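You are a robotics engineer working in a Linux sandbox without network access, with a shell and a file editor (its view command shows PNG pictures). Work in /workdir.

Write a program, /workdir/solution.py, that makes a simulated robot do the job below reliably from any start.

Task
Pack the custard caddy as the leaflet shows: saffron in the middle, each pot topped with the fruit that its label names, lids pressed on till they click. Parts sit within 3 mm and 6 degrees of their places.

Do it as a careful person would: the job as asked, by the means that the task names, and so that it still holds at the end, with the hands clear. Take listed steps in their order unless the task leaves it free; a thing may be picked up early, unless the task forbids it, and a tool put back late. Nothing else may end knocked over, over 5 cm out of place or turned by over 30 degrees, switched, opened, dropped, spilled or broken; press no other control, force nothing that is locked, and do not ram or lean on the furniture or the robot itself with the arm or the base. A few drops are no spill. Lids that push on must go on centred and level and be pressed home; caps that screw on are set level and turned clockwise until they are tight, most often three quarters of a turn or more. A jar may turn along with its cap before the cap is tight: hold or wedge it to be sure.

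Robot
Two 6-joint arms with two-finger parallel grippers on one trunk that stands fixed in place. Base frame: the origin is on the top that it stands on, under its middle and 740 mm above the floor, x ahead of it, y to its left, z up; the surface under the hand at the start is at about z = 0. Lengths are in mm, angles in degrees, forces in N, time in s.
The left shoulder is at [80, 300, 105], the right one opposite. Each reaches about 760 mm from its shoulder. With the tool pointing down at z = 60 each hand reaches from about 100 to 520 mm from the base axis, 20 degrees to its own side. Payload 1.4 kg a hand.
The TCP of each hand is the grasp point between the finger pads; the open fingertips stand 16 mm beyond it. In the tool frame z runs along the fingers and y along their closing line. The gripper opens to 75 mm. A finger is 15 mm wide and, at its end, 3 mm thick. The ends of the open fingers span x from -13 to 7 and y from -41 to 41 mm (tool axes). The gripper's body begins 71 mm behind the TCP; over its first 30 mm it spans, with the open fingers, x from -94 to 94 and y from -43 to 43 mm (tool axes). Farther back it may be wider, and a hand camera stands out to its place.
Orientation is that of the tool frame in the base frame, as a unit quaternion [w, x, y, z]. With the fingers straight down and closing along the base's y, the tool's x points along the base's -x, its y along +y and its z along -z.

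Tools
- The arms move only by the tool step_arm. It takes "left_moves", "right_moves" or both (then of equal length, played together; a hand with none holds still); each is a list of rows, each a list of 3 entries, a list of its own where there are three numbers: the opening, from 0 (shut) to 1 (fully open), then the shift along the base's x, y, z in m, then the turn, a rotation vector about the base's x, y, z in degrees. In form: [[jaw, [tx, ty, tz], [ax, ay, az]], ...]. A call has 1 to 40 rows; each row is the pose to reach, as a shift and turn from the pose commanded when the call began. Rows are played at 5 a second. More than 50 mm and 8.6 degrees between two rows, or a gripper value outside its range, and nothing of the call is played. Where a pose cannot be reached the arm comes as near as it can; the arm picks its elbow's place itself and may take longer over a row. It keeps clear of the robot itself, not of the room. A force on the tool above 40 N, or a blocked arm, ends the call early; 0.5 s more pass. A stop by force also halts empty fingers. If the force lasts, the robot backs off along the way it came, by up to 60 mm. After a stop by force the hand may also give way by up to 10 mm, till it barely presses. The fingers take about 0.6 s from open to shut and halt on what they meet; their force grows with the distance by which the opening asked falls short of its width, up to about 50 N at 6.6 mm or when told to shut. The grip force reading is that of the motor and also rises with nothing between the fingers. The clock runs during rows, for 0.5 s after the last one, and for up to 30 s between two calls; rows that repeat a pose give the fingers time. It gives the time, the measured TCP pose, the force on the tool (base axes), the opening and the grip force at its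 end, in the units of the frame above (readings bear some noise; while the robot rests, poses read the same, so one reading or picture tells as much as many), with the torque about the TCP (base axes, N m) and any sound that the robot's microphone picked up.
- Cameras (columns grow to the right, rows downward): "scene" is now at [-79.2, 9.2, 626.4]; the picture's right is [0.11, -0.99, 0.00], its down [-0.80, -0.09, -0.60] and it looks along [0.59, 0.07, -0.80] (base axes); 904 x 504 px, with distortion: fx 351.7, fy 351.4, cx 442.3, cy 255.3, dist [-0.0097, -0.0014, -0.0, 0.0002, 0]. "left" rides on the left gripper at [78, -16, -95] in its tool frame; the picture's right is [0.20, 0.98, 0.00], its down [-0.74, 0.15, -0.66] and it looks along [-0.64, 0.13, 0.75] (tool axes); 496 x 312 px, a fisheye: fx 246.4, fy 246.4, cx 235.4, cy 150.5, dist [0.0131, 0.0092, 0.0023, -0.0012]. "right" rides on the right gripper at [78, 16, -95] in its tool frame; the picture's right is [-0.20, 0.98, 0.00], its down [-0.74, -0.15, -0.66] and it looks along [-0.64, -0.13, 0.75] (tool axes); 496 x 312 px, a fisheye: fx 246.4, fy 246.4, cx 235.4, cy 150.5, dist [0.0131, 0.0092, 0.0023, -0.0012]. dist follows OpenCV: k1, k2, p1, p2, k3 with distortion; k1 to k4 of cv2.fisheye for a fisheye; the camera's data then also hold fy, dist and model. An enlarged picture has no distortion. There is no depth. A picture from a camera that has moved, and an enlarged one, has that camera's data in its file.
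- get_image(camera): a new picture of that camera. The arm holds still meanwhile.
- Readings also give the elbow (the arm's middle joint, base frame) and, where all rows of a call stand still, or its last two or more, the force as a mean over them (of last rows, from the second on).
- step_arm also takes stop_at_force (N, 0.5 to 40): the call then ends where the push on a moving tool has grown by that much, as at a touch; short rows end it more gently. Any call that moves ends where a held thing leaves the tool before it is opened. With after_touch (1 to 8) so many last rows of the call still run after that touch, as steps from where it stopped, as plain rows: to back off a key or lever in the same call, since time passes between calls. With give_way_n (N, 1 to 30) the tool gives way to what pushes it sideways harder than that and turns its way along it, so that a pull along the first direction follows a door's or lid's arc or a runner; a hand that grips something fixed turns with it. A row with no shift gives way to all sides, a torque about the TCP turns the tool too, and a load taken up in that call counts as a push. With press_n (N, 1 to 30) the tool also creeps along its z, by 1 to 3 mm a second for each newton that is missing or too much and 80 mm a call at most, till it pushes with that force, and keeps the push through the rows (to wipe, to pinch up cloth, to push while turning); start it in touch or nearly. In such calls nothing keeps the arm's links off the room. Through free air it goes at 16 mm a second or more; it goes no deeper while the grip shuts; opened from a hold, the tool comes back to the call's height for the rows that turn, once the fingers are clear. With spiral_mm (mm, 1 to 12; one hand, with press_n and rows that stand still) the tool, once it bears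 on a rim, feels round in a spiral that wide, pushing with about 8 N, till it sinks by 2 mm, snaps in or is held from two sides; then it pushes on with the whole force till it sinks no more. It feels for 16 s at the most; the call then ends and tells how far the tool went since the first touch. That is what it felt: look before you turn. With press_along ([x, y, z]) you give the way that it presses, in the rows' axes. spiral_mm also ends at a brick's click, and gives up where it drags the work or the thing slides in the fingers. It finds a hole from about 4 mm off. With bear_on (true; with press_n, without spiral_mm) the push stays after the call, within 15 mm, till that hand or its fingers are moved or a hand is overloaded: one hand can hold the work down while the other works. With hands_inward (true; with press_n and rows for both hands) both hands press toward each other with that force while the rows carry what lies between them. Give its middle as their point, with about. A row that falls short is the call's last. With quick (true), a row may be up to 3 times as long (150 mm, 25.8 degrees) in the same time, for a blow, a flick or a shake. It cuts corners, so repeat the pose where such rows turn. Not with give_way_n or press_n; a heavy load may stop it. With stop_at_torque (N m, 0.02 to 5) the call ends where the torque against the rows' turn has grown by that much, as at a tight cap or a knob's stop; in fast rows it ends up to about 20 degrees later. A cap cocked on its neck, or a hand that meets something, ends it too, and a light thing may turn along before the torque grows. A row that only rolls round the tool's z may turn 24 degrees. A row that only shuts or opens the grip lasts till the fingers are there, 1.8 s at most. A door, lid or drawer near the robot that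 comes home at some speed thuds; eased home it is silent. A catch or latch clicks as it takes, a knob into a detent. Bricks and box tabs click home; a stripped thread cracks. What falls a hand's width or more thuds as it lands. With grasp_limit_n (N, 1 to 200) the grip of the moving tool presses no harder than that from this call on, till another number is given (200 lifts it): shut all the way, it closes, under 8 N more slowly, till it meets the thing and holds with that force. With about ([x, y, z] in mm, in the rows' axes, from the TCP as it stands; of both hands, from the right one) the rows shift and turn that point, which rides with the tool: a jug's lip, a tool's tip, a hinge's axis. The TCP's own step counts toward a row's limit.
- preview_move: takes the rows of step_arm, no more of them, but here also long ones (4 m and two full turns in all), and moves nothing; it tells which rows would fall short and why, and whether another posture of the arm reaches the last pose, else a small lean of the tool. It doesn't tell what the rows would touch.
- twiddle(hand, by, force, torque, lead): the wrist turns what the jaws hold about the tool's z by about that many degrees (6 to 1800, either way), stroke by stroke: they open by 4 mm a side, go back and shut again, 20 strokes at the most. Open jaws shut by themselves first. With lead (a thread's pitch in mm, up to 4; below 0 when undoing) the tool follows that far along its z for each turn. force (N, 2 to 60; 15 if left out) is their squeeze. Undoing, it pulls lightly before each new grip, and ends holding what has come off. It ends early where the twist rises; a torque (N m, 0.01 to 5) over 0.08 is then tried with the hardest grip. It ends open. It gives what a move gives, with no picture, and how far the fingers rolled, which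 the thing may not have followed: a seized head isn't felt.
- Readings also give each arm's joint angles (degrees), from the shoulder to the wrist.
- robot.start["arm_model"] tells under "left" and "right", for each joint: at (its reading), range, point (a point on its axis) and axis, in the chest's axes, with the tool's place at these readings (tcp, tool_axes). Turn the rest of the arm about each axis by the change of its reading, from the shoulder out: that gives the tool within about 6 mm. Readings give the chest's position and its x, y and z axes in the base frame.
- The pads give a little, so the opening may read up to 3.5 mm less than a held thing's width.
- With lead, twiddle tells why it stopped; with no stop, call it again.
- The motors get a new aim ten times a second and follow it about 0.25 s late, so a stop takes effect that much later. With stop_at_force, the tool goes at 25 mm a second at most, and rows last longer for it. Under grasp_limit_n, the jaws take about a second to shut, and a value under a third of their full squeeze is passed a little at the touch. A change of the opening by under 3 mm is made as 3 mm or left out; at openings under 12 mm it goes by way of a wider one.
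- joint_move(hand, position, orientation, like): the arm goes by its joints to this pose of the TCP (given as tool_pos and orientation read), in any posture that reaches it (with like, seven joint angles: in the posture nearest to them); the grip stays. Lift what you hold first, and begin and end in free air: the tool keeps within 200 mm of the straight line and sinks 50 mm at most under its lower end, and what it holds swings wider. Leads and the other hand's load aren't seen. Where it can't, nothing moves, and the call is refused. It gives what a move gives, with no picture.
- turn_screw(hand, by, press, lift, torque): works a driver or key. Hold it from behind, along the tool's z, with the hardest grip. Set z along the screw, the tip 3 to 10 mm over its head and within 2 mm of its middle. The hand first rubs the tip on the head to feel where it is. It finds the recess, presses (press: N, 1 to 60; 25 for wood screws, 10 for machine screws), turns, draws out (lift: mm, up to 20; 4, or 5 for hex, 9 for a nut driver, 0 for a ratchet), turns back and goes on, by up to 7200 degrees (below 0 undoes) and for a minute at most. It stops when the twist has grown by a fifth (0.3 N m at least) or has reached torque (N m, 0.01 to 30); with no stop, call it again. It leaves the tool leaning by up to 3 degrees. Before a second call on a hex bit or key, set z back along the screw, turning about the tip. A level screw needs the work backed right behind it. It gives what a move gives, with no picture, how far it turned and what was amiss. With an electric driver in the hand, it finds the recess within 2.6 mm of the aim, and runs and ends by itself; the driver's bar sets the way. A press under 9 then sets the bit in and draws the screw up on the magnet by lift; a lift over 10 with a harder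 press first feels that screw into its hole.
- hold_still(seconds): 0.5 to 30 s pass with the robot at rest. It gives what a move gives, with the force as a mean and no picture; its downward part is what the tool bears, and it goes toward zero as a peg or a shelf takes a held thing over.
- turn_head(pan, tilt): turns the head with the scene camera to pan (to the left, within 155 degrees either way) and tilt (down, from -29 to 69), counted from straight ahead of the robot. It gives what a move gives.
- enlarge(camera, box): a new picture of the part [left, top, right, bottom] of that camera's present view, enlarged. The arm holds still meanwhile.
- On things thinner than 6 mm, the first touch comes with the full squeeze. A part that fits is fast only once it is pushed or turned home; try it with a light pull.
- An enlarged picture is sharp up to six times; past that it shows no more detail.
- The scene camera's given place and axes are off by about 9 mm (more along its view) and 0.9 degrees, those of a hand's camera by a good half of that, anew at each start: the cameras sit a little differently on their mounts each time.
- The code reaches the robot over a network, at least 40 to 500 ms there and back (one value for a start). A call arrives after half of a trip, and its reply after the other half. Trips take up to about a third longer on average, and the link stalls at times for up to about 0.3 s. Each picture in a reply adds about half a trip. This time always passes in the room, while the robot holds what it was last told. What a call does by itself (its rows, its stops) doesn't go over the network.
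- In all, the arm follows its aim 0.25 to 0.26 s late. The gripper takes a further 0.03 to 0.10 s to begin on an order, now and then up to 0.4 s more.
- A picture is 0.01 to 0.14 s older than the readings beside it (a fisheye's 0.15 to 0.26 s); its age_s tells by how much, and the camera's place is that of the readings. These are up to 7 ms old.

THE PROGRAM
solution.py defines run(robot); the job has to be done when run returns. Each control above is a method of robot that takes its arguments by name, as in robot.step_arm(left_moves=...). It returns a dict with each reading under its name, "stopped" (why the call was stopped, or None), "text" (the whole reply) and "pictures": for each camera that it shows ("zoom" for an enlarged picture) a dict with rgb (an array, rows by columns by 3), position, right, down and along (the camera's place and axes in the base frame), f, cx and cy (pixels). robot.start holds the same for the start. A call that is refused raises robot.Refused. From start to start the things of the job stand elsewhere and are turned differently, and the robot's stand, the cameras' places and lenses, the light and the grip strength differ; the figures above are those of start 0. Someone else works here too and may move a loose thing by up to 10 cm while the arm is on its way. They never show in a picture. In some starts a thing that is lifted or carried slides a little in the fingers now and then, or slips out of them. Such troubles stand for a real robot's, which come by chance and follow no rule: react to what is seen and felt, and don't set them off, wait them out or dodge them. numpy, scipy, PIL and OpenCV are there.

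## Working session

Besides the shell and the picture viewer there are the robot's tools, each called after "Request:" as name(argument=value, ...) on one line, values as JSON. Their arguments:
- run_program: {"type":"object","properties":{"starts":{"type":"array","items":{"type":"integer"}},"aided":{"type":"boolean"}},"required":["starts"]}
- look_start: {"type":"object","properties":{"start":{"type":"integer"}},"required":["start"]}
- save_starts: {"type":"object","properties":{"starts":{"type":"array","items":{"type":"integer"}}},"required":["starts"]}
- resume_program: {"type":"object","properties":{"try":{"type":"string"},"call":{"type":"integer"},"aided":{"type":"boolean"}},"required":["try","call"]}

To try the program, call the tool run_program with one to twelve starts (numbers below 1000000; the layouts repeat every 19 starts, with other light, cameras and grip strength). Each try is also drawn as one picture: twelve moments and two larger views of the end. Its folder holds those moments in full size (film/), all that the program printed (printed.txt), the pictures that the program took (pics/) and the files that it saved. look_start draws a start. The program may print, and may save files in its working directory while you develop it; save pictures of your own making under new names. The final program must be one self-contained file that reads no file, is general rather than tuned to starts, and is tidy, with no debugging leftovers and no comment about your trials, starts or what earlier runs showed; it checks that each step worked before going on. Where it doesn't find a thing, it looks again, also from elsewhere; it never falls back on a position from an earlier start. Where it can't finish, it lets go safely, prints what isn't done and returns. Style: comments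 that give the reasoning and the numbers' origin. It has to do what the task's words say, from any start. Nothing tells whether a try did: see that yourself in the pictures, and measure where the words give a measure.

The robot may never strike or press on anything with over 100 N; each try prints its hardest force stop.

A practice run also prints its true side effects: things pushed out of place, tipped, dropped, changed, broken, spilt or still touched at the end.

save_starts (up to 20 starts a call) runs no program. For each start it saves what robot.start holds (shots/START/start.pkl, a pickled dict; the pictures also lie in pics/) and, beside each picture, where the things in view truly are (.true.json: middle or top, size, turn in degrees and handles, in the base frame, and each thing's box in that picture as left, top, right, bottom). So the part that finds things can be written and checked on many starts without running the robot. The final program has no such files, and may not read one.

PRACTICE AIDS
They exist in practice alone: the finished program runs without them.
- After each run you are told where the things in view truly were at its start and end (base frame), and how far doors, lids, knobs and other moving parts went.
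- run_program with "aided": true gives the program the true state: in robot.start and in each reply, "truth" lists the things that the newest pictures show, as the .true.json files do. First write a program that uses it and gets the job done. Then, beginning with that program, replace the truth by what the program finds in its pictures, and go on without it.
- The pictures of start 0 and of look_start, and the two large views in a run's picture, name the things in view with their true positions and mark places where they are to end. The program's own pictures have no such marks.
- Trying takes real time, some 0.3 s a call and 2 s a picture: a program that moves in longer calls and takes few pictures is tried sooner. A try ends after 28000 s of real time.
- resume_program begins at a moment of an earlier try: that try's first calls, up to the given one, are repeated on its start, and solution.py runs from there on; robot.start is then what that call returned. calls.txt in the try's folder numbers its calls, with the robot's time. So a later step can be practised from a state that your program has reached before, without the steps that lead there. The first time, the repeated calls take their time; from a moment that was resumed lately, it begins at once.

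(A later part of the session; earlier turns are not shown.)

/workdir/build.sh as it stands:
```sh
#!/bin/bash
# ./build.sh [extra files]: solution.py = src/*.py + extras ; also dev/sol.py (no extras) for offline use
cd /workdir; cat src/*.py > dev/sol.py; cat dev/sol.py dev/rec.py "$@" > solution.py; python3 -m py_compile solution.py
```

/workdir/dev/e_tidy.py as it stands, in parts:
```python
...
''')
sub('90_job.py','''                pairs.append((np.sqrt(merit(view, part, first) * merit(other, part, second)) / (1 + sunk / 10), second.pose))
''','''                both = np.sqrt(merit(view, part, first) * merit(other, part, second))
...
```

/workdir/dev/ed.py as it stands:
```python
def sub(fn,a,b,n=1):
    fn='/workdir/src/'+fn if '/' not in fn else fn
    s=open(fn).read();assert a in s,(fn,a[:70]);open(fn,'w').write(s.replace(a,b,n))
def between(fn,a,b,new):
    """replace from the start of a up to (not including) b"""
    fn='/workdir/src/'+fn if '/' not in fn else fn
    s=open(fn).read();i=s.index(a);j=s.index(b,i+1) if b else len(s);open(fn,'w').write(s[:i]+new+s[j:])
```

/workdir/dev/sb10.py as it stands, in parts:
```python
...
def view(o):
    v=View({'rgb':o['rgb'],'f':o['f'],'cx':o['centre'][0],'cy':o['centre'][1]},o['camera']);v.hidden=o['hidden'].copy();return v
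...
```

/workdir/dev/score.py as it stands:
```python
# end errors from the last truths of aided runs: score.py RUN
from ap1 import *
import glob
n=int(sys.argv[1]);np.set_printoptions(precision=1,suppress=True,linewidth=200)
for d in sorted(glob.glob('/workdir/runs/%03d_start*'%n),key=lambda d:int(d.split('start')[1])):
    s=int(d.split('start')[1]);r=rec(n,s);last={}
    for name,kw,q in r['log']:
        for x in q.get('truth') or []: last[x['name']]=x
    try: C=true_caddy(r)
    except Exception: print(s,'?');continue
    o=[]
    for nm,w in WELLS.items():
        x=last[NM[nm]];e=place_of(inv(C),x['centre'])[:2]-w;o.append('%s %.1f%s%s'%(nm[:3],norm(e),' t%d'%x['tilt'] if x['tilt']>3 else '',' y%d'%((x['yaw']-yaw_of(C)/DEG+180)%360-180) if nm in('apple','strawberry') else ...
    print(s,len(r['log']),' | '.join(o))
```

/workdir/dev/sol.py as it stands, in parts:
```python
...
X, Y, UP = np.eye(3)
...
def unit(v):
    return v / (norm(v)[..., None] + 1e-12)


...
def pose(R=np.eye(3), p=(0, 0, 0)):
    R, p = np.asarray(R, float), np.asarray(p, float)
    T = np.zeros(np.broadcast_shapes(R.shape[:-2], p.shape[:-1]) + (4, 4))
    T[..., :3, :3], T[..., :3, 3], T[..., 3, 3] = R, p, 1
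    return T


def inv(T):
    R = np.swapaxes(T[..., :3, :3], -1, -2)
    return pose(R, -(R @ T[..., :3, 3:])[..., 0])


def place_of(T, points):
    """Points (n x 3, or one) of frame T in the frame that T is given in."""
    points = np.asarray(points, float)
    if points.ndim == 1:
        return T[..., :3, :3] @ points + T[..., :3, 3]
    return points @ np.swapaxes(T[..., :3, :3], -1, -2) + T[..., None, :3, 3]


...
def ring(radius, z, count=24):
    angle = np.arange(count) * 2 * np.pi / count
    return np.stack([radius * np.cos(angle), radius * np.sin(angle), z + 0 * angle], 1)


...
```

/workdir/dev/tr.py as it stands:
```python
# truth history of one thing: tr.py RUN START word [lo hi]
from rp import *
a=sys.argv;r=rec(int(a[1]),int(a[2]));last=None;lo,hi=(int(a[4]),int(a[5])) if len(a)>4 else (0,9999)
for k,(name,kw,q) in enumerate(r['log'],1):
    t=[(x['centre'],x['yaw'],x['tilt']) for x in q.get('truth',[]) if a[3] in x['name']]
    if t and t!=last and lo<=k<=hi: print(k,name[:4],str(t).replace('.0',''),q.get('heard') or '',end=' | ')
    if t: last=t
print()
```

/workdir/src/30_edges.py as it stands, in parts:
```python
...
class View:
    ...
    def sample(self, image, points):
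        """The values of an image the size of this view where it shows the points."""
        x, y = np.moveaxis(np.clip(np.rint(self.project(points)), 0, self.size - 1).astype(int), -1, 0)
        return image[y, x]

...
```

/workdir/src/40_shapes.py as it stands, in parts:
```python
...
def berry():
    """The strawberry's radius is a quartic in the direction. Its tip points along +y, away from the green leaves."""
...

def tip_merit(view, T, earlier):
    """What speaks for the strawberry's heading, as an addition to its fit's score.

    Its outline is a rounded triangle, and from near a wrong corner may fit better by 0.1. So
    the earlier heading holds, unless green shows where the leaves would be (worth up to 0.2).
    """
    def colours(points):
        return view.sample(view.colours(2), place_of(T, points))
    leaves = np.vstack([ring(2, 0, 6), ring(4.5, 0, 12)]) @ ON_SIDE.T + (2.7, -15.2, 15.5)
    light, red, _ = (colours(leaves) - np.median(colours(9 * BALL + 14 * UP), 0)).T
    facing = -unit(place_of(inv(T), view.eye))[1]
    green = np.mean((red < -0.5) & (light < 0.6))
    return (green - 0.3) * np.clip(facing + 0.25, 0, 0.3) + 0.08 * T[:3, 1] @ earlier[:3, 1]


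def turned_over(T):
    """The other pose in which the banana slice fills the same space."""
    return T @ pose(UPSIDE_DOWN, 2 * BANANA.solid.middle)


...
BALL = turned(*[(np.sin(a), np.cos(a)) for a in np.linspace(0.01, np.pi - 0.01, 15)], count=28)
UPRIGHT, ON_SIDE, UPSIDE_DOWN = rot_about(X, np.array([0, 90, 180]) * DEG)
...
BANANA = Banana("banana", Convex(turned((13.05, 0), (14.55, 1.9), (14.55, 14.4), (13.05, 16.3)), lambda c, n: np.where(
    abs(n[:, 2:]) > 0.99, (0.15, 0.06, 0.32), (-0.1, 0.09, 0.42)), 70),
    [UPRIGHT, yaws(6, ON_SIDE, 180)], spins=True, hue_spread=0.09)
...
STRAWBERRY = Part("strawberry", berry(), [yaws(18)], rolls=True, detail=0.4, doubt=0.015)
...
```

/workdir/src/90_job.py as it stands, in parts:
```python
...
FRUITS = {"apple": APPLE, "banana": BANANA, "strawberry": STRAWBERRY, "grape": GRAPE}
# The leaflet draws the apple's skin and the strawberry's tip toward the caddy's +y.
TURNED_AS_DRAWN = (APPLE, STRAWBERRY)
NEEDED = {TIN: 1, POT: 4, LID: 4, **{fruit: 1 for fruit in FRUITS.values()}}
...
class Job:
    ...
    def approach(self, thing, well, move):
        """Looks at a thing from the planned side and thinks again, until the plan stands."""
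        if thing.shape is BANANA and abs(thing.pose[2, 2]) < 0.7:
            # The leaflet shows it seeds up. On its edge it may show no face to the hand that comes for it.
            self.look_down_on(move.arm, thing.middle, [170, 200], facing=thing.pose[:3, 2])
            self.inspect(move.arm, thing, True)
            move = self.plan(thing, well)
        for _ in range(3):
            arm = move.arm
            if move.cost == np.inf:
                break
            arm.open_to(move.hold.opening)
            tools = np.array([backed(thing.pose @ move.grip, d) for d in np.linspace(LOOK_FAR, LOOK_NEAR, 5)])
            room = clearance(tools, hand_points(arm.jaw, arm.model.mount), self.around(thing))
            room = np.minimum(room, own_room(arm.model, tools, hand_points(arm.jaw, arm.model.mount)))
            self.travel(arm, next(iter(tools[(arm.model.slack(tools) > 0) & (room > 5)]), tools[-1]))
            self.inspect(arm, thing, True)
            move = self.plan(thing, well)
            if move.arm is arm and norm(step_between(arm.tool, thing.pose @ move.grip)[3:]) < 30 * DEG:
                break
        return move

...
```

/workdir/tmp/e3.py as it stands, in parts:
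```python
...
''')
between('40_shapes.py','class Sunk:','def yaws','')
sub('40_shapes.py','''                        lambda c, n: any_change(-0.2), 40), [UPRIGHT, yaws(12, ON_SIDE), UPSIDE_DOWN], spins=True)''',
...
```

```bash
cd /workdir/dev && cat > e_sb.py <<'EOF'
from ed import *
between('40_shapes.py','def tip_merit(','def turned_over(','''def tip_merit(view, T, earlier):
    """What speaks for the strawberry's heading, as an addition to its fit's score.

    Its outline is a rounded triangle, and a wrong corner may fit better by 0.04. The earlier
    heading is worth that much, and leaves where they would show are worth more. They aren't
    red, and unlike a shadow they are darker than the berry.
    """
    def colours(points):
        return view.sample(view.colours(1), place_of(T, points))
    leaves = np.vstack([ring(2, 0, 6), ring(4.5, 0, 12)]) @ ON_SIDE.T + (2.7, -15.2, 15.5)
    light, red, _ = (colours(leaves) - np.median(colours(9 * BALL + 14 * UP), 0)).T
    facing = -unit(place_of(inv(T), view.eye))[1]
    green = np.mean((red < -0.5) & (light < 0))
    return (green - 0.15) * np.clip(2 * facing + 0.5, 0, 0.6) + 0.03 * T[:3, 1] @ earlier[:3, 1]


''')
sub('90_job.py','''        if thing.shape is BANANA and abs(thing.pose[2, 2]) < 0.7:
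            # The leaflet shows it seeds up. On its edge it may show no face to the hand that comes for it.
''','''        if thing.shape is STRAWBERRY or (thing.shape is BANANA and abs(thing.pose[2, 2]) < 0.7):
            # The hand that comes for them may see neither the berry's leaves nor a face of a slice on edge.
''')
sub('90_job.py','''# The leaflet draws the apple's skin and the strawberry's tip toward the caddy's +y.
''','''# The leaflet draws the apple's skin and the strawberry's tip toward the caddy's +y, and the banana seeds up.
''')
EOF
python3 e_sb.py; cd ..; ./build.sh dev/trace.py dev/drops.py; cat dev/drops.py; awk 'length > 120 {print FILENAME": "FNR": "length}' src/*.py
```

```text
import os as _os
_seed=int(_os.getcwd().split('start')[-1].split('_')[0]);_rng=np.random.default_rng(_seed)
_DROP=sorted([int(_rng.integers(0,5)),int(_rng.integers(1,5)),int(_rng.integers(5,9)),int(_rng.integers(5,9)),int(_rng.integers(9,13)),int(_rng.integers(9,13))])
_go=Job.go
def _go2(self,arm,joints):
    if arm.load and _DROP and len(self.packed)>=_DROP[0]:
        held=arm.load.thing;points=np.vstack([hand_points(max(arm.jaw,arm.opening),arm.model.mount),place_of(arm.load.grasp,held.shape.solid.cloud)])
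        path=way_between(arm.model,arm.q,joints,points,self.around(held))
        mids=place_of(inv(self.caddy.pose)@arm.model.tool_at(path)@arm.load.grasp,held.shape.solid.middle)
        over=Caddy.solid.beside(mids)
        if over[-1]<1 and over[0]>1:
            d=(np.r_[0,norm(np.diff(mids[:,:2],axis=0))]+1e-3)*np.where(over<25,2.5,1);k=_rng.choice(len(d),p=d/d.sum());_DROP.pop(0)
            arm.follow(path[:k+1],CARRY_PACE);arm.set_jaw(arm.opening+12);log('DROP',held.shape.name,mids[k].round());arm.opening=0
            self.check(arm,True)
    _go(self,arm,joints)
Job.go=_go2
```

Request:
run_program(starts=[320,321,322,323,324,325,326,328], aided=true)

```text
start 320: the program ran to its end; ended at 2007 s after 952 calls; force stops 0; side effects: none; picture: runs/068_start320/film.png
truly, at the start (base frame, mm): custard caddy middle [314.0, -109.0, 15.0], turned 177.0 degrees; saffron tin middle [454.0, 66.0, 30.0], turned -88.0 degrees; custard pot middle [414.0, 321.0, 27.0], turned 153.0 degrees; custard pot middle [320.0, 148.0, 37.0], turned 92.0 degrees; custard pot middle [512.0, 186.0, 32.0], turned 150.0 degrees; custard pot middle [417.0, 199.0, 37.0], turned 166.0 degrees; ripe strawberry middle [288.0, -285.0, 24.0], turned 90.0 degrees; seedless grape middle [218.0, -378.0, 11.0], turned -25.0 degrees; apple piece middle [235.0, -320.0, 16.0], turned -92.0 degrees; banana slice middle [235.0, 258.0, 14.0], turned 75.0 degrees; dome lid middle [318.0, -371.0, 32.0], turned 90.0 degrees; dome lid middle [354.0, -551.0, 22.0], turned -101.0 degrees; dome lid middle [418.0, -371.0, 32.0], turned 90.0 degrees; dome lid middle [354.0, -444.0, 32.0], turned -179.0 degrees; lid board middle [368.0, -375.0, 5.0], turned -90.0 degrees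; pot board middle [370.0, 154.0, 5.0], turned -88.0 degrees
truly, at the end (base frame, mm): custard caddy middle [314.0, -109.0, 15.0], turned 177.0 degrees; saffron tin middle [315.0, -112.0, 31.0], turned -136.0 degrees; custard pot middle [367.0, -65.0, 38.0], turned 154.0 degrees; custard pot middle [361.0, -165.0, 38.0], turned 74.0 degrees; custard pot middle [268.0, -60.0, 38.0], turned -138.0 degrees; custard pot middle [261.0, -159.0, 38.0], turned 87.0 degrees; ripe strawberry middle [358.0, -66.0, 71.0], turned -131.0 degrees; seedless grape middle [269.0, -59.0, 66.0], turned 171.0 degrees; apple piece middle [361.0, -162.0, 66.0], turned 177.0 degrees; banana slice middle [262.0, -158.0, 63.0], turned 128.0 degrees; dome lid middle [261.0, -159.0, 79.0], turned 118.0 degrees; dome lid middle [361.0, -165.0, 79.0], turned -14.0 degrees; dome lid middle [268.0, -60.0, 79.0], turned 144.0 degrees; dome lid middle [367.0, -65.0, 79.0], turned -95.0 degrees; lid board middle [368.0, -375.0, 5.0], turned -90.0 degrees; pot board middle [370.0, 154.0, 5.0], turned -88.0 degrees
Starting afresh: the pot slipped in the fingers.
Starting afresh: the pot slipped in the fingers.
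Starting afresh: the apple slipped in the fingers.
Starting afresh: the grape slipped in the fingers.
Starting afresh: the lid slipped in the fingers.
Starting afresh: the lid doesn't sit in the fingers as it should.
Starting afresh: the lid slipped in the fingers.
The caddy is packed.
calls 952 real 2981 cpu 892

start 321: the program ran to its end; ended at 2002 s after 1030 calls; force stops 0; side effects: none; picture: runs/068_start321/film.png
truly, at the start (base frame, mm): custard caddy middle [317.0, 0.0, 15.0], turned -90.0 degrees; saffron tin middle [214.0, 129.0, 25.0], turned 175.0 degrees; custard pot middle [483.0, 284.0, 27.0], turned -61.0 degrees; custard pot middle [268.0, 271.0, 37.0], turned 90.0 degrees; custard pot middle [355.0, 416.0, 34.0], turned 64.0 degrees; custard pot middle [361.0, 320.0, 37.0], turned 13.0 degrees; ripe strawberry middle [164.0, -107.0, 14.0], turned 43.0 degrees; seedless grape middle [221.0, -129.0, 11.0], turned -79.0 degrees; apple piece middle [171.0, -162.0, 11.0], turned 165.0 degrees; banana slice middle [265.0, 400.0, 18.0], turned -91.0 degrees; dome lid middle [268.0, -271.0, 32.0], turned 90.0 degrees; dome lid middle [285.0, -399.0, 32.0], turned -61.0 degrees; dome lid middle [368.0, -271.0, 32.0], turned 90.0 degrees; dome lid middle [371.0, -160.0, 32.0], turned -90.0 degrees; pot board middle [318.0, 275.0, 5.0], turned -90.0 degrees; lid board middle [318.0, -275.0, 5.0], turned -90.0 degrees
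truly, at the end (base frame, mm): custard caddy middle [318.0, 0.0, 15.0], turned -90.0 degrees; saffron tin middle [319.0, 0.0, 31.0], turned 44.0 degrees; custard pot middle [269.0, 50.0, 38.0], turned 25.0 degrees; custard pot middle [270.0, -50.0, 38.0], turned -91.0 degrees; custard pot middle [369.0, 50.0, 38.0], turned -45.0 degrees; custard pot middle [370.0, -50.0, 38.0], turned -33.0 degrees; ripe strawberry middle [268.0, 51.0, 69.0], turned -85.0 degrees; seedless grape middle [269.0, -50.0, 66.0], turned -93.0 degrees; apple piece middle [371.0, 49.0, 66.0], turned -91.0 degrees; banana slice middle [370.0, -49.0, 63.0], turned -77.0 degrees; dome lid middle [269.0, 50.0, 79.0], turned 165.0 degrees; dome lid middle [369.0, 50.0, 79.0], turned 19.0 degrees; dome lid middle [270.0, -50.0, 79.0], turned 2.0 degrees; dome lid middle [370.0, -50.0, 79.0], turned 109.0 degrees; pot board middle [318.0, 275.0, 5.0], turned -90.0 degrees; lid board middle [318.0, -275.0, 5.0], turned -90.0 degrees
Starting afresh: the pot slipped in the fingers.
Starting afresh: the pot slipped in the fingers.
Starting afresh: the apple slipped in the fingers.
Starting afresh: the fingers missed the apple.
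Starting afresh: the grape slipped in the fingers.
Starting afresh: the lid slipped in the fingers.
Starting afresh: the lid slipped in the fingers.
Starting afresh: the caddy isn't where it was.
The caddy is packed.
calls 1030 real 2950 cpu 820

start 322: the program ran to its end; ended at 1664 s after 826 calls; force stops 0; side effects: none; picture: runs/068_start322/film.png
truly, at the start (base frame, mm): custard caddy middle [349.0, 67.0, 15.0], turned 180.0 degrees; saffron tin middle [398.0, 233.0, 30.0], turned -90.0 degrees; custard pot middle [384.0, 471.0, 33.0], turned 86.0 degrees; custard pot middle [258.0, 311.0, 37.0], turned 45.0 degrees; custard pot middle [268.0, 501.0, 27.0], turned 80.0 degrees; custard pot middle [368.0, 321.0, 37.0], turned 90.0 degrees; ripe strawberry middle [147.0, -161.0, 14.0], turned -19.0 degrees; seedless grape middle [207.0, -81.0, 21.0], turned 168.0 degrees; apple piece middle [201.0, -140.0, 21.0], turned 101.0 degrees; dome lid middle [264.0, -221.0, 32.0], turned -8.0 degrees; dome lid middle [234.0, -308.0, 32.0], turned -55.0 degrees; dome lid middle [366.0, -201.0, 32.0], turned 89.0 degrees; dome lid middle [350.0, -102.0, 32.0], turned -131.0 degrees; pot board middle [318.0, 325.0, 5.0], turned -90.0 degrees; lemon wedge middle [318.0, 233.0, 20.0], turned 175.0 degrees; lid board middle [315.0, -204.0, 5.0], turned -91.0 degrees
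truly, at the end (base frame, mm): custard caddy middle [349.0, 67.0, 15.0], turned 180.0 degrees; saffron tin middle [349.0, 65.0, 31.0], turned 128.0 degrees; custard pot middle [300.0, 114.0, 38.0], turned -22.0 degrees; custard pot middle [399.0, 115.0, 38.0], turned -135.0 degrees; custard pot middle [299.0, 15.0, 38.0], turned 179.0 degrees; custard pot middle [399.0, 15.0, 38.0], turned 65.0 degrees; ripe strawberry middle [401.0, 114.0, 69.0], turned -175.0 degrees; seedless grape middle [300.0, 113.0, 66.0], turned 93.0 degrees; apple piece middle [400.0, 16.0, 66.0], turned 179.0 degrees; banana slice middle [299.0, 14.0, 63.0], turned 36.0 degrees; dome lid middle [299.0, 15.0, 79.0], turned 8.0 degrees; dome lid middle [399.0, 15.0, 79.0], turned 15.0 degrees; dome lid middle [300.0, 114.0, 79.0], turned -162.0 degrees; dome lid middle [399.0, 115.0, 79.0], turned 13.0 degrees; pot board middle [318.0, 325.0, 5.0], turned -90.0 degrees; lemon wedge middle [318.0, 232.0, 20.0], turned 175.0 degrees
Starting afresh: the tin slipped in the fingers.
Starting afresh: the pot slipped in the fingers.
Starting afresh: the grape slipped in the fingers.
Starting afresh: the grape slipped in the fingers.
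Starting afresh: the lid slipped in the fingers.
Starting afresh: the lid slipped in the fingers.
Starting afresh: the lid isn't where it was.
The caddy is packed.
calls 826 real 2216 cpu 489

start 323: the program ran to its end; ended at 2581 s after 1109 calls; force stops 0; side effects: none; picture: runs/068_start323/film.png
truly, at the start (base frame, mm): custard caddy middle [363.0, 12.0, 15.0], turned -98.0 degrees; saffron tin middle [507.0, 365.0, 24.0], turned 95.0 degrees; custard pot middle [252.0, 399.0, 37.0], turned -126.0 degrees; custard pot middle [318.0, 271.0, 37.0], turned 90.0 degrees; custard pot middle [428.0, 454.0, 27.0], turned 8.0 degrees; custard pot middle [418.0, 271.0, 37.0], turned 90.0 degrees; ripe strawberry middle [203.0, -130.0, 14.0], turned 112.0 degrees; seedless grape middle [500.0, -259.0, 11.0], turned -29.0 degrees; apple piece middle [344.0, -179.0, 21.0], turned 54.0 degrees; banana slice middle [239.0, 218.0, 14.0], turned 165.0 degrees; dome lid middle [345.0, -267.0, 32.0], turned -3.0 degrees; dome lid middle [298.0, -455.0, 22.0], turned 41.0 degrees; dome lid middle [418.0, -261.0, 32.0], turned 89.0 degrees; dome lid middle [420.0, -441.0, 22.0], turned 89.0 degrees; pot board middle [368.0, 275.0, 5.0], turned -90.0 degrees; lid board middle [368.0, -264.0, 5.0], turned -91.0 degrees
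truly, at the end (base frame, mm): custard caddy middle [363.0, 12.0, 15.0], turned -98.0 degrees; saffron tin middle [365.0, 12.0, 31.0], turned 53.0 degrees; custard pot middle [308.0, -30.0, 38.0], turned 120.0 degrees; custard pot middle [421.0, 55.0, 38.0], turned -36.0 degrees; custard pot middle [322.0, 69.0, 38.0], turned -92.0 degrees; custard pot middle [408.0, -45.0, 38.0], turned 76.0 degrees; ripe strawberry middle [324.0, 67.0, 69.0], turned -101.0 degrees; seedless grape middle [308.0, -29.0, 66.0], turned -15.0 degrees; apple piece middle [422.0, 55.0, 66.0], turned -97.0 degrees; banana slice middle [409.0, -46.0, 63.0], turned -23.0 degrees; dome lid middle [308.0, -30.0, 80.0], turned 16.0 degrees; dome lid middle [421.0, 55.0, 79.0], turned 63.0 degrees; dome lid middle [408.0, -45.0, 80.0], turned 81.0 degrees; dome lid middle [322.0, 69.0, 79.0], turned 175.0 degrees; pot board middle [368.0, 275.0, 5.0], turned -90.0 degrees; lid board middle [368.0, -264.0, 5.0], turned -91.0 degrees
Starting afresh: the pot slipped in the fingers.
Starting afresh: the pot slipped in the fingers.
Starting afresh: the banana slipped in the fingers.
Starting afresh: something is in the fingers' way at the banana.
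Starting afresh: the banana isn't where it was.
Starting afresh: something is in the fingers' way at the grape.
Starting afresh: the grape slipped in the fingers.
Starting afresh: the lid slipped in the fingers.
Starting afresh: the lid isn't where it was.
Starting afresh: the lid isn't where it was.
Starting afresh: the lid slipped in the fingers.
Starting afresh: the caddy isn't where it was.
The caddy is packed.
calls 1109 real 3072 cpu 774

start 324: the program ran to its end; ended at 1426 s after 705 calls; force stops 0; side effects: none; picture: runs/068_start324/film.png
truly, at the start (base frame, mm): custard caddy middle [317.0, -100.0, 15.0], turned -90.0 degrees; saffron tin middle [234.0, 286.0, 30.0], turned -171.0 degrees; custard pot middle [177.0, 111.0, 32.0], turned 10.0 degrees; custard pot middle [289.0, 169.0, 37.0], turned 169.0 degrees; custard pot middle [160.0, 211.0, 27.0], turned 101.0 degrees; custard pot middle [368.0, 171.0, 37.0], turned 90.0 degrees; ripe strawberry middle [147.0, -181.0, 14.0], turned 153.0 degrees; seedless grape middle [161.0, -249.0, 11.0], turned 36.0 degrees; apple piece middle [238.0, -302.0, 21.0], turned -143.0 degrees; banana slice middle [235.0, 34.0, 13.0], turned 9.0 degrees; dome lid middle [262.0, -424.0, 32.0], turned 98.0 degrees; dome lid middle [297.0, -576.0, 27.0], turned 19.0 degrees; dome lid middle [373.0, -417.0, 32.0], turned 87.0 degrees; dome lid middle [390.0, -500.0, 32.0], turned -113.0 degrees; pot board middle [318.0, 175.0, 5.0], turned -90.0 degrees; lid board middle [323.0, -419.0, 5.0], turned -93.0 degrees
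truly, at the end (base frame, mm): custard caddy middle [318.0, -100.0, 15.0], turned -90.0 degrees; saffron tin middle [319.0, -100.0, 31.0], turned 94.0 degrees; custard pot middle [370.0, -150.0, 38.0], turned 2.0 degrees; custard pot middle [270.0, -151.0, 38.0], turned -81.0 degrees; custard pot middle [369.0, -50.0, 38.0], turned -50.0 degrees; custard pot middle [270.0, -49.0, 38.0], turned 55.0 degrees; ripe strawberry middle [147.0, -181.0, 14.0], turned 153.0 degrees; seedless grape middle [161.0, -249.0, 11.0], turned 36.0 degrees; apple piece middle [369.0, -50.0, 66.0], turned -90.0 degrees; banana slice middle [384.0, -109.0, 37.0], turned 173.0 degrees; dome lid middle [262.0, -424.0, 32.0], turned 98.0 degrees; dome lid middle [297.0, -576.0, 27.0], turned 19.0 degrees; dome lid middle [373.0, -417.0, 32.0], turned 87.0 degrees; dome lid middle [390.0, -500.0, 32.0], turned -113.0 degrees; lid board middle [323.0, -419.0, 5.0], turned -93.0 degrees; pot board middle [318.0, 175.0, 5.0], turned -90.0 degrees
Starting afresh: the pot isn't where it was.
Starting afresh: the pot slipped in the fingers.
Starting afresh: the pot slipped in the fingers.
Starting afresh: the banana slipped in the fingers.
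Starting afresh: the banana isn't where it was.
Starting afresh: the banana isn't where it was.
Starting afresh: the banana isn't where it was.
Starting afresh: the banana isn't where it was.
Starting afresh: the banana isn't where it was.
Starting afresh: the banana isn't where it was.
Not done: the banana at the banana well, the strawberry at the strawberry well, the grape at the grape well, the lid at the apple well, the lid at the banana well, the lid at the strawberry well, the lid at the grape well.
calls 705 real 2119 cpu 543

start 325: the program ran to its end; ended at 1467 s after 867 calls; force stops 0; side effects: none; picture: runs/068_start325/film.png
truly, at the start (base frame, mm): custard caddy middle [335.0, -17.0, 15.0], turned -89.0 degrees; saffron tin middle [232.0, 136.0, 24.0], turned 38.0 degrees; custard pot middle [339.0, 425.0, 32.0], turned 64.0 degrees; custard pot middle [318.0, 271.0, 37.0], turned 90.0 degrees; custard pot middle [254.0, 436.0, 27.0], turned 91.0 degrees; custard pot middle [400.0, 321.0, 37.0], turned -125.0 degrees; ripe strawberry middle [194.0, -152.0, 14.0], turned -59.0 degrees; seedless grape middle [212.0, -403.0, 11.0], turned -156.0 degrees; apple piece middle [464.0, -339.0, 21.0], turned -144.0 degrees; banana slice middle [229.0, 224.0, 8.0], turned -175.0 degrees; dome lid middle [318.0, -271.0, 32.0], turned 90.0 degrees; dome lid middle [225.0, -254.0, 27.0], turned -10.0 degrees; dome lid middle [395.0, -299.0, 32.0], turned -176.0 degrees; dome lid middle [322.0, -445.0, 22.0], turned 74.0 degrees; pot board middle [368.0, 275.0, 5.0], turned -90.0 degrees; lid board middle [368.0, -275.0, 5.0], turned -90.0 degrees
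truly, at the end (base frame, mm): custard caddy middle [335.0, -17.0, 15.0], turned -89.0 degrees; saffron tin middle [337.0, -16.0, 31.0], turned 22.0 degrees; custard pot middle [387.0, -66.0, 38.0], turned -76.0 degrees; custard pot middle [287.0, 33.0, 38.0], turned -70.0 degrees; custard pot middle [386.0, 34.0, 38.0], turned -119.0 degrees; custard pot middle [287.0, -68.0, 38.0], turned 161.0 degrees; ripe strawberry middle [286.0, 34.0, 68.0], turned -59.0 degrees; seedless grape middle [290.0, -68.0, 66.0], turned 16.0 degrees; apple piece middle [387.0, 35.0, 66.0], turned -85.0 degrees; banana slice middle [388.0, -67.0, 63.0], turned 130.0 degrees; dome lid middle [287.0, 33.0, 79.0], turned -174.0 degrees; dome lid middle [387.0, -66.0, 79.0], turned -84.0 degrees; dome lid middle [386.0, 34.0, 80.0], turned 154.0 degrees; dome lid middle [287.0, -68.0, 79.0], turned 33.0 degrees; lid board middle [368.0, -275.0, 5.0], turned -90.0 degrees; pot board middle [368.0, 275.0, 5.0], turned -90.0 degrees
Starting afresh: the tin slipped in the fingers.
Starting afresh: the pot slipped in the fingers.
Starting afresh: the banana slipped in the fingers.
Starting afresh: the strawberry slipped in the fingers.
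Starting afresh: the lid slipped in the fingers.
Starting afresh: the lid slipped in the fingers.
The caddy is packed.
calls 867 real 1789 cpu 366

start 326: the program ran to its end; ended at 2652 s after 1237 calls; force stops 0; side effects: none; picture: runs/068_start326/film.png
truly, at the start (base frame, mm): custard caddy middle [363.0, 14.0, 15.0], turned -91.0 degrees; saffron tin middle [390.0, 449.0, 20.0], turned 40.0 degrees; custard pot middle [433.0, 356.0, 37.0], turned -167.0 degrees; custard pot middle [324.0, 273.0, 37.0], turned 91.0 degrees; custard pot middle [222.0, 379.0, 31.0], turned 118.0 degrees; custard pot middle [424.0, 274.0, 37.0], turned 91.0 degrees; ripe strawberry middle [225.0, -103.0, 14.0], turned 10.0 degrees; seedless grape middle [342.0, -161.0, 21.0], turned 149.0 degrees; apple piece middle [254.0, -193.0, 21.0], turned -147.0 degrees; banana slice middle [476.0, 206.0, 18.0], turned 97.0 degrees; dome lid middle [312.0, -320.0, 32.0], turned -16.0 degrees; dome lid middle [314.0, -423.0, 29.0], turned -79.0 degrees; dome lid middle [409.0, -331.0, 32.0], turned 77.0 degrees; dome lid middle [498.0, -275.0, 27.0], turned 10.0 degrees; lid board middle [355.0, -283.0, 5.0], turned -90.0 degrees; pot board middle [374.0, 277.0, 5.0], turned -89.0 degrees
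truly, at the end (base frame, mm): custard caddy middle [363.0, 14.0, 15.0], turned -91.0 degrees; saffron tin middle [365.0, 14.0, 31.0], turned -49.0 degrees; custard pot middle [415.0, 63.0, 38.0], turned 113.0 degrees; custard pot middle [316.0, 65.0, 38.0], turned 1.0 degrees; custard pot middle [315.0, -37.0, 38.0], turned -172.0 degrees; custard pot middle [415.0, -36.0, 38.0], turned -44.0 degrees; ripe strawberry middle [317.0, 63.0, 69.0], turned 127.0 degrees; seedless grape middle [315.0, -36.0, 66.0], turned 131.0 degrees; apple piece middle [415.0, 64.0, 66.0], turned -90.0 degrees; banana slice middle [415.0, -37.0, 63.0], turned 11.0 degrees; dome lid middle [415.0, -36.0, 79.0], turned 31.0 degrees; dome lid middle [315.0, -37.0, 79.0], turned -34.0 degrees; dome lid middle [316.0, 65.0, 79.0], turned 152.0 degrees; dome lid middle [415.0, 63.0, 79.0], turned 60.0 degrees; lid board middle [355.0, -283.0, 5.0], turned -90.0 degrees; pot board middle [374.0, 277.0, 5.0], turned -89.0 degrees
Starting afresh: the pot slipped in the fingers.
Starting afresh: the pot slipped in the fingers.
Starting afresh: the strawberry slipped in the fingers.
Starting afresh: the banana slipped in the fingers.
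Starting afresh: the banana isn't where it was.
Starting afresh: the banana isn't where it was.
Starting afresh: the banana isn't where it was.
Starting afresh: the banana isn't where it was.
Starting afresh: the grape slipped in the fingers.
Starting afresh: the lid slipped in the fingers.
Starting afresh: the lid isn't where it was.
Starting afresh: the caddy isn't where it was.
Starting afresh: the lid slipped in the fingers.
Starting afresh: the caddy isn't where it was.
The caddy is packed.
calls 1237 real 3294 cpu 949

start 328: the program ran to its end; ended at 2153 s after 899 calls; force stops 0; side effects: none; picture: runs/068_start328/film.png
truly, at the start (base frame, mm): custard caddy middle [325.0, -50.0, 15.0], turned 1.0 degrees; saffron tin middle [216.0, 181.0, 20.0], turned -86.0 degrees; custard pot middle [362.0, 351.0, 37.0], turned -8.0 degrees; custard pot middle [318.0, 221.0, 37.0], turned 90.0 degrees; custard pot middle [511.0, 275.0, 32.0], turned 11.0 degrees; custard pot middle [418.0, 221.0, 37.0], turned 90.0 degrees; ripe strawberry middle [283.0, -241.0, 24.0], turned 88.0 degrees; seedless grape middle [463.0, -196.0, 11.0], turned 17.0 degrees; apple piece middle [200.0, -253.0, 11.0], turned 83.0 degrees; banana slice middle [253.0, 296.0, 18.0], turned -17.0 degrees; dome lid middle [322.0, -338.0, 32.0], turned -166.0 degrees; dome lid middle [240.0, -471.0, 27.0], turned -130.0 degrees; dome lid middle [410.0, -331.0, 32.0], turned 88.0 degrees; dome lid middle [453.0, -436.0, 32.0], turned 27.0 degrees; lid board middle [360.0, -334.0, 5.0], turned -92.0 degrees; pot board middle [368.0, 225.0, 5.0], turned -90.0 degrees
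truly, at the end (base frame, mm): custard caddy middle [325.0, -50.0, 15.0], turned 1.0 degrees; saffron tin middle [325.0, -48.0, 31.0], turned -139.0 degrees; custard pot middle [275.0, -99.0, 38.0], turned -82.0 degrees; custard pot middle [374.0, 3.0, 38.0], turned 112.0 degrees; custard pot middle [274.0, 2.0, 38.0], turned -94.0 degrees; custard pot middle [375.0, -98.0, 38.0], turned 109.0 degrees; ripe strawberry middle [276.0, -99.0, 69.0], turned -1.0 degrees; seedless grape middle [374.0, -97.0, 66.0], turned 41.0 degrees; apple piece middle [272.0, 0.0, 66.0], turned 0.0 degrees; banana slice middle [375.0, 2.0, 63.0], turned -45.0 degrees; dome lid middle [375.0, -98.0, 79.0], turned -174.0 degrees; dome lid middle [374.0, 3.0, 79.0], turned 30.0 degrees; dome lid middle [275.0, -99.0, 79.0], turned 86.0 degrees; dome lid middle [274.0, 2.0, 79.0], turned 23.0 degrees; lid board middle [360.0, -334.0, 5.0], turned -92.0 degrees; pot board middle [368.0, 225.0, 5.0], turned -90.0 degrees
Starting afresh: the pot slipped in the fingers.
Starting afresh: the pot isn't where it was.
Starting afresh: the pot slipped in the fingers.
Starting afresh: the grape slipped in the fingers.
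Starting afresh: the grape slipped in the fingers.
Starting afresh: the lid slipped in the fingers.
Starting afresh: the lid slipped in the fingers.
The caddy is packed.
calls 899 real 2603 cpu 572
```

```bash
cd /workdir/dev; python3 score.py 068; sed -n '/DROP lid/,$p' ../runs/068_start320/trace.txt | grep -v "^[0-9]* \(caddy\|way\)" | cut -c1-190 | head -70; python3 tr.py 068 320 strawberry 400 960 | tr '|' '\n' | tail -12 | tr '\n' '|'
```

```text
320 952 app 3.1 y0 | ban 1.2 | str 9.2 t58 y52 | gra 1.6
321 1030 app 2.1 y-1 | ban 0.8 | str 1.8 y4 | gra 0.8 t74
322 826 app 1.5 y-1 | ban 0.8 | str 2.0 y4 | gra 1.9 t136
323 1109 app 0.7 y1 | ban 2.3 | str 2.4 y-2 | gra 1.4
324 705 app 0.6 y0 | ban 43.2 | str 179.3 y-117 | gra 147.1
325 867 app 1.4 y4 | ban 1.0 | str 1.3 t110 y30 | gra 2.8 t138
326 1237 app 0.7 y0 | ban 0.5 | str 1.8 t66 y-142 | gra 0.0 t74
328 899 app 2.6 y0 | ban 1.1 | str 1.1 y-1 | gra 1.2
555 DROP lid [-65. -13. 137.]
555 slip lid at [374. -97. 139.]: None
555 TROUBLE the lid slipped in the fingers
566 survey cad[307,-104,14] lem[373,82,20] lid[344,-546,21] lid[409,-366,31] lid[344,-439,31] lid[479,-221,29]
572 pinpoint lid [ 479. -221.   29.] t6 -> t0 value 0.37 TRUE off [ 1.  2. 35.] t180
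575 placed apple sc 0.93 sh 1.00 d [ 0.2  1.4 -0. ] [0.5 0.2 0.2] tilt 1 (0.93 0.93) TRUE tilt 0 z [55.0, 77.0] local [-49.8  49.   66. ] yaw 0 seen [-50.1  48.6  65.9] yaw 0
578 placed banana sc 0.87 sh 1.00 d [ 0.9  1.1 -0. ] [ 0.4 -0.  -0. ] tilt 0 (0.87 0.86) TRUE tilt 0 z [55.0, 71.0] local [49.4 49.2 63. ] yaw -49 seen [49.2 48.8 63.2] yaw -0
581 placed strawberry sc 0.75 sh 1.00 d [0.1 0.9 0. ] [0.  0.  7.3] tilt 0 (0.75 0.78) TRUE tilt 0 z [55.0, 84.0] local [-51.5 -51.3  69. ] yaw 8 seen [-49.9 -51.1  69.6] yaw 7
584 placed grape sc 0.89 sh 1.00 d [ 1.5 -0.2  0. ] [ 0.   0.  -2.2] tilt 0 (0.89 0.89) TRUE tilt 0 z [55.0, 77.0] local [ 47.6 -50.1  66. ] yaw -6 seen [ 48.5 -49.9  65.9] yaw -2
587 placed tin sc 0.75 sh 1.00 d [0.8 0.1 0.5] [ 0.1 -0.1  0. ] tilt 0 (0.75 0.68) TRUE tilt 0 z [11.0, 50.0] local [-1.2  0.4 31. ] yaw 47 seen [-0.8 -0.1 30.9] yaw 0
587 plan lid strawberry cost 2.8 right final (True, True, 0) lean 15 at [ 457. -211.   57.]
590 inspect lid sc 0.49 sh 1.00 d [ 0.1 -2.1 -0.2] [ 0.1 -0.  -0. ] tilt 0
592 inspect lid sc 0.47 sh 1.00 d [-0.4  0.7 -0.5] [0.2 0.1 0. ] tilt 0
596 inspect lid sc 0.46 sh 0.99 d [ 0.4  0.4 -0.2] [-0.6  1.2 -0. ] tilt 1
596 before grip [ 0.3 -0.5 -2.2] [ 0.8 -1.2  0.2] F [1.8, 0.3, 0.0] w 74.8   
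597 gripped w 57.5 f 3.6
599 in hand lid sc 0.56 sh 0.83 d [-0.1  0.1  0. ] [ 0.6 -1.  -0. ] tilt 0 (0.56 0.56)
601 in hand lid sc 0.53 sh 0.76 d [ 0.5 -0.1  5.6] [-0.5  5.  -0.1] tilt 2 (0.34 0.53)
604 in hand lid sc 0.23 sh 0.80 d [ 0.1 -0.9 -1. ] [-0.5  0.9  0. ] tilt 1 (0.23 0.30)
604 TROUBLE the lid doesn't sit in the fingers as it should
621 survey cad[307,-104,14] lem[373,82,20] lid[344,-546,21] lid[409,-366,31] lid[344,-439,31]
624 search 
624 fallen lid [449. -40.  28.] t44 0.52 1.00 0.86 TRUE off [-0. -2. -1.] t112
631 pinpoint lid [449. -40.  28.] t44 -> t112 value 0.38 TRUE off [-1.  3.  2.] t112
634 placed apple sc 0.93 sh 1.00 d [ 0.3  1.4 -0. ] [0.5 0.3 0.2] tilt 1 (0.93 0.93) TRUE tilt 0 z [55.0, 77.0] local [-49.8  49.   66. ] yaw 0 seen [-50.1  48.6  65.9] yaw 0
637 placed banana sc 0.85 sh 1.00 d [0.9 1.1 0. ] [ 0.1 -0.2  0. ] tilt 0 (0.85 0.88) TRUE tilt 0 z [55.0, 71.0] local [49.4 49.2 63. ] yaw -49 seen [49.2 48.8 63.2] yaw 0
640 placed strawberry sc 0.50 sh 1.00 d [ 2.2 -0.1  0. ] [ 0.   0.  31.8] tilt 0 (0.50 0.50) TRUE tilt 53 z [47.0, 95.0] local [-38.6 -48.6  71. ] yaw 52 seen [-52.2 -50.1  69.7] yaw 32
643 placed grape sc 0.90 sh 1.00 d [ 1.4 -0.1  0. ] [ 0.   0.  -1.7] tilt 0 (0.90 0.90) TRUE tilt 0 z [55.0, 77.0] local [ 47.6 -50.1  66. ] yaw -6 seen [ 48.6 -50.   65.9] yaw -2
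646 placed tin sc 0.76 sh 1.00 d [0.9 0.1 0.6] [0.2 0.  0. ] tilt 0 (0.76 0.77) TRUE tilt 0 z [11.0, 50.0] local [-1.2  0.4 31. ] yaw 47 seen [-0.8 -0.2 31. ] yaw 0
646 plan lid strawberry cost 4.0 right final (True, True, 0) lean 8 at [ 344. -439.   31.]
649 inspect lid sc 0.74 sh 1.00 d [ 0.5 -1.8  0.8] [-0.7 -0.  -0. ] tilt 1
651 inspect lid sc 0.71 sh 1.00 d [-0.8  0.3  0.1] [ 0.2  0.1 -0. ] tilt 0
655 inspect lid sc 0.62 sh 1.00 d [0.  0.4 0.1] [ 0.1 -0.1  0. ] tilt 0
655 before grip [-1.4 -0.1 -0.4] [ 0.1  0.7 -0.1] F [-0.4, 1.0, 0.4] w 75.1   
656 gripped w 57.8 f 4.6
658 in hand lid sc 0.72 sh 0.86 d [ 0.3 -0.1  0.2] [-0.4  0.4 -0. ] tilt 1 (0.72 0.72)
661 in hand lid sc 0.65 sh 0.87 d [-0.3 -0.  -0.2] [-0.4 -0.1  0. ] tilt 1 (0.65 0.65)
664 in hand lid sc 0.69 sh 0.89 d [-0.3  0.  -0.2] [-0.5 -0.2 -0. ] tilt 0 (0.69 0.69)
673 above [0.6 0.3 1.1] [ 0.2 -0.1  0.3] F [-1.4, -0.8, -0.4] w 59.1   
674 down [0.2 0.7 0.6] [ 0.  -0.1  0.2] F [-0.6, -0.1, 1.7] w 59.1   
678 placed lid sc 0.75 sh 1.00 d [-0.3  0.2  1.2] [ 0.1  0.  -0. ] tilt 0 (0.75 0.75) TRUE tilt 0 z [58.0, 101.0] local [-50.6 -49.2  80. ] yaw 88 seen [-49.6 -50.2  78.8] yaw -95
682 above [0.5 0.9 2.1] [ 0.  -0.1  0.1] F [0.8, 0.5, -0.3] w 0.0   
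686 pressed True 
687 plan lid apple cost 3.6 right final (True, True, 0) lean 8 at [ 409. -366.   31.]
690 inspect lid sc 0.73 sh 1.00 d [ 0.4 -1.   0.6] [ 0.1 -0.3 -0. ] tilt 0
692 inspect lid sc 0.66 sh 1.00 d [-0.5  0.2  0.1] [-0.2  0.1 -0. ] tilt 0
695 inspect lid sc 0.60 sh 1.00 d [-0.1  0.9 -0.1] [ 0. -0.  0.] tilt 0
695 before grip [-0.9 -1.9 -1.7] [0.3 0.3 0.2] F [-0.3, 0.0, 1.3] w 74.8   
696 gripped w 57.5 f 5.0
698 in hand lid sc 0.57 sh 0.85 d [0.2 0.1 0.2] [0.  0.3 0. ] tilt 0 (0.57 0.57)
700 DROP lid [-84. 108. 120.]
700 slip lid at [ 384. -220.  121.]: None
700 TROUBLE the lid slipped in the fingers
711 survey cad[307,-104,14] lem[373,82,20] lid[344,-546,21] lid[443,-312,40]
717 pinpoint lid [ 443. -312.   40.] t88 -> t180 value 0.45 TRUE off [2. 2. 1.] t180
721 search 
721 fallen lid [ 257. -267.   40.] t96 0.35 1.00 0.63 TRUE off [-165.   34.    8.] t180
728 pinpoint lid [ 257. -267.   40.] t96 -> t77 value 0.11 TRUE off [-167.   11.    6.] t180
733 search 
733 fallen lid [ 301. -248.   42.] t75 0.38 0.85 0.63 TRUE off [-121.   52.    9.] t180
739 pinpoint lid [ 301. -248.   42.] t75 -> t96 value 0.04 TRUE off [-133.   44.    2.] t180
739 fallen lid [ 328. -249.   41.] t75 0.33 1.00 0.61 TRUE off [-94.  52.   9.] t180
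745 pinpoint lid [ 328. -249.   41.] t75 -> t111 value 0.07 TRUE off [-89.  41.   5.] t180
750 search 
750 fallen lid [427. -33.  55.] t35 0.61 0.42 0.80 TRUE off [-20.   6.  28.] t112
759 pinpoint lid [427. -33.  55.] t35 -> t112 value 0.36 TRUE off [-1.  2.  2.] t112
762 placed apple sc 0.94 sh 1.00 d [ 0.2  1.3 -0. ] [0.5 0.2 0.2] tilt 1 (0.94 0.94) TRUE tilt 0 z [55.0, 77.0] local [-49.8  49.   66. ] yaw 0 seen [-50.1  48.7  65.9] yaw 0
765 placed banana sc 0.85 sh 1.00 d [0.8 1.1 0. ] [-0.1 -0.3  0. ] tilt 0 (0.85 0.87) TRUE tilt 0 z [55.0, 71.0] local [49.4 49.2 63. ] yaw -49 seen [49.3 48.9 63.2] yaw 0
768 placed grape sc 0.87 sh 1.00 d [ 1.4 -0.   0. ] [ 0.   0.  -2.2] tilt 0 (0.87 0.87) TRUE tilt 0 z [55.0, 77.0] local [ 47.6 -50.1  66. ] yaw -6 seen [ 48.7 -50.1  65.9] yaw -2
771 placed tin sc 0.78 sh 0.85 d [ 1.3 -0.5  0.8] [ 0.   0.2 -0. ] tilt 0 (0.78 0.73) TRUE tilt 0 z [11.0, 50.0] local [-1.2  0.4 31. ] yaw 47 seen [-1.3  0.5 31.2] yaw -0
555 step [([368, -63, 69], -175, 0)]  | 600 step [([357, -51, 71], -169, 10)]  | 603 step [([356, -66, 71], -132, 53)]  | 605 step [([355, -65, 71], -131, 53)]  | 663 step [([356, -65, 71], -131, 53)]  | 666 step [([355, -65, 71], -131, 54)]  | 667 step [([357, -65, 71], -131, 52)]  | 669 step [([356, -65, 71], -131, 53)]  | 670 step [([356, -65, 71], -131, 54)]  | 673 step [([358, -65, 71], -130, 52)]  | 674 step [([358, -66, 71], -131, 58)]  | |
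```

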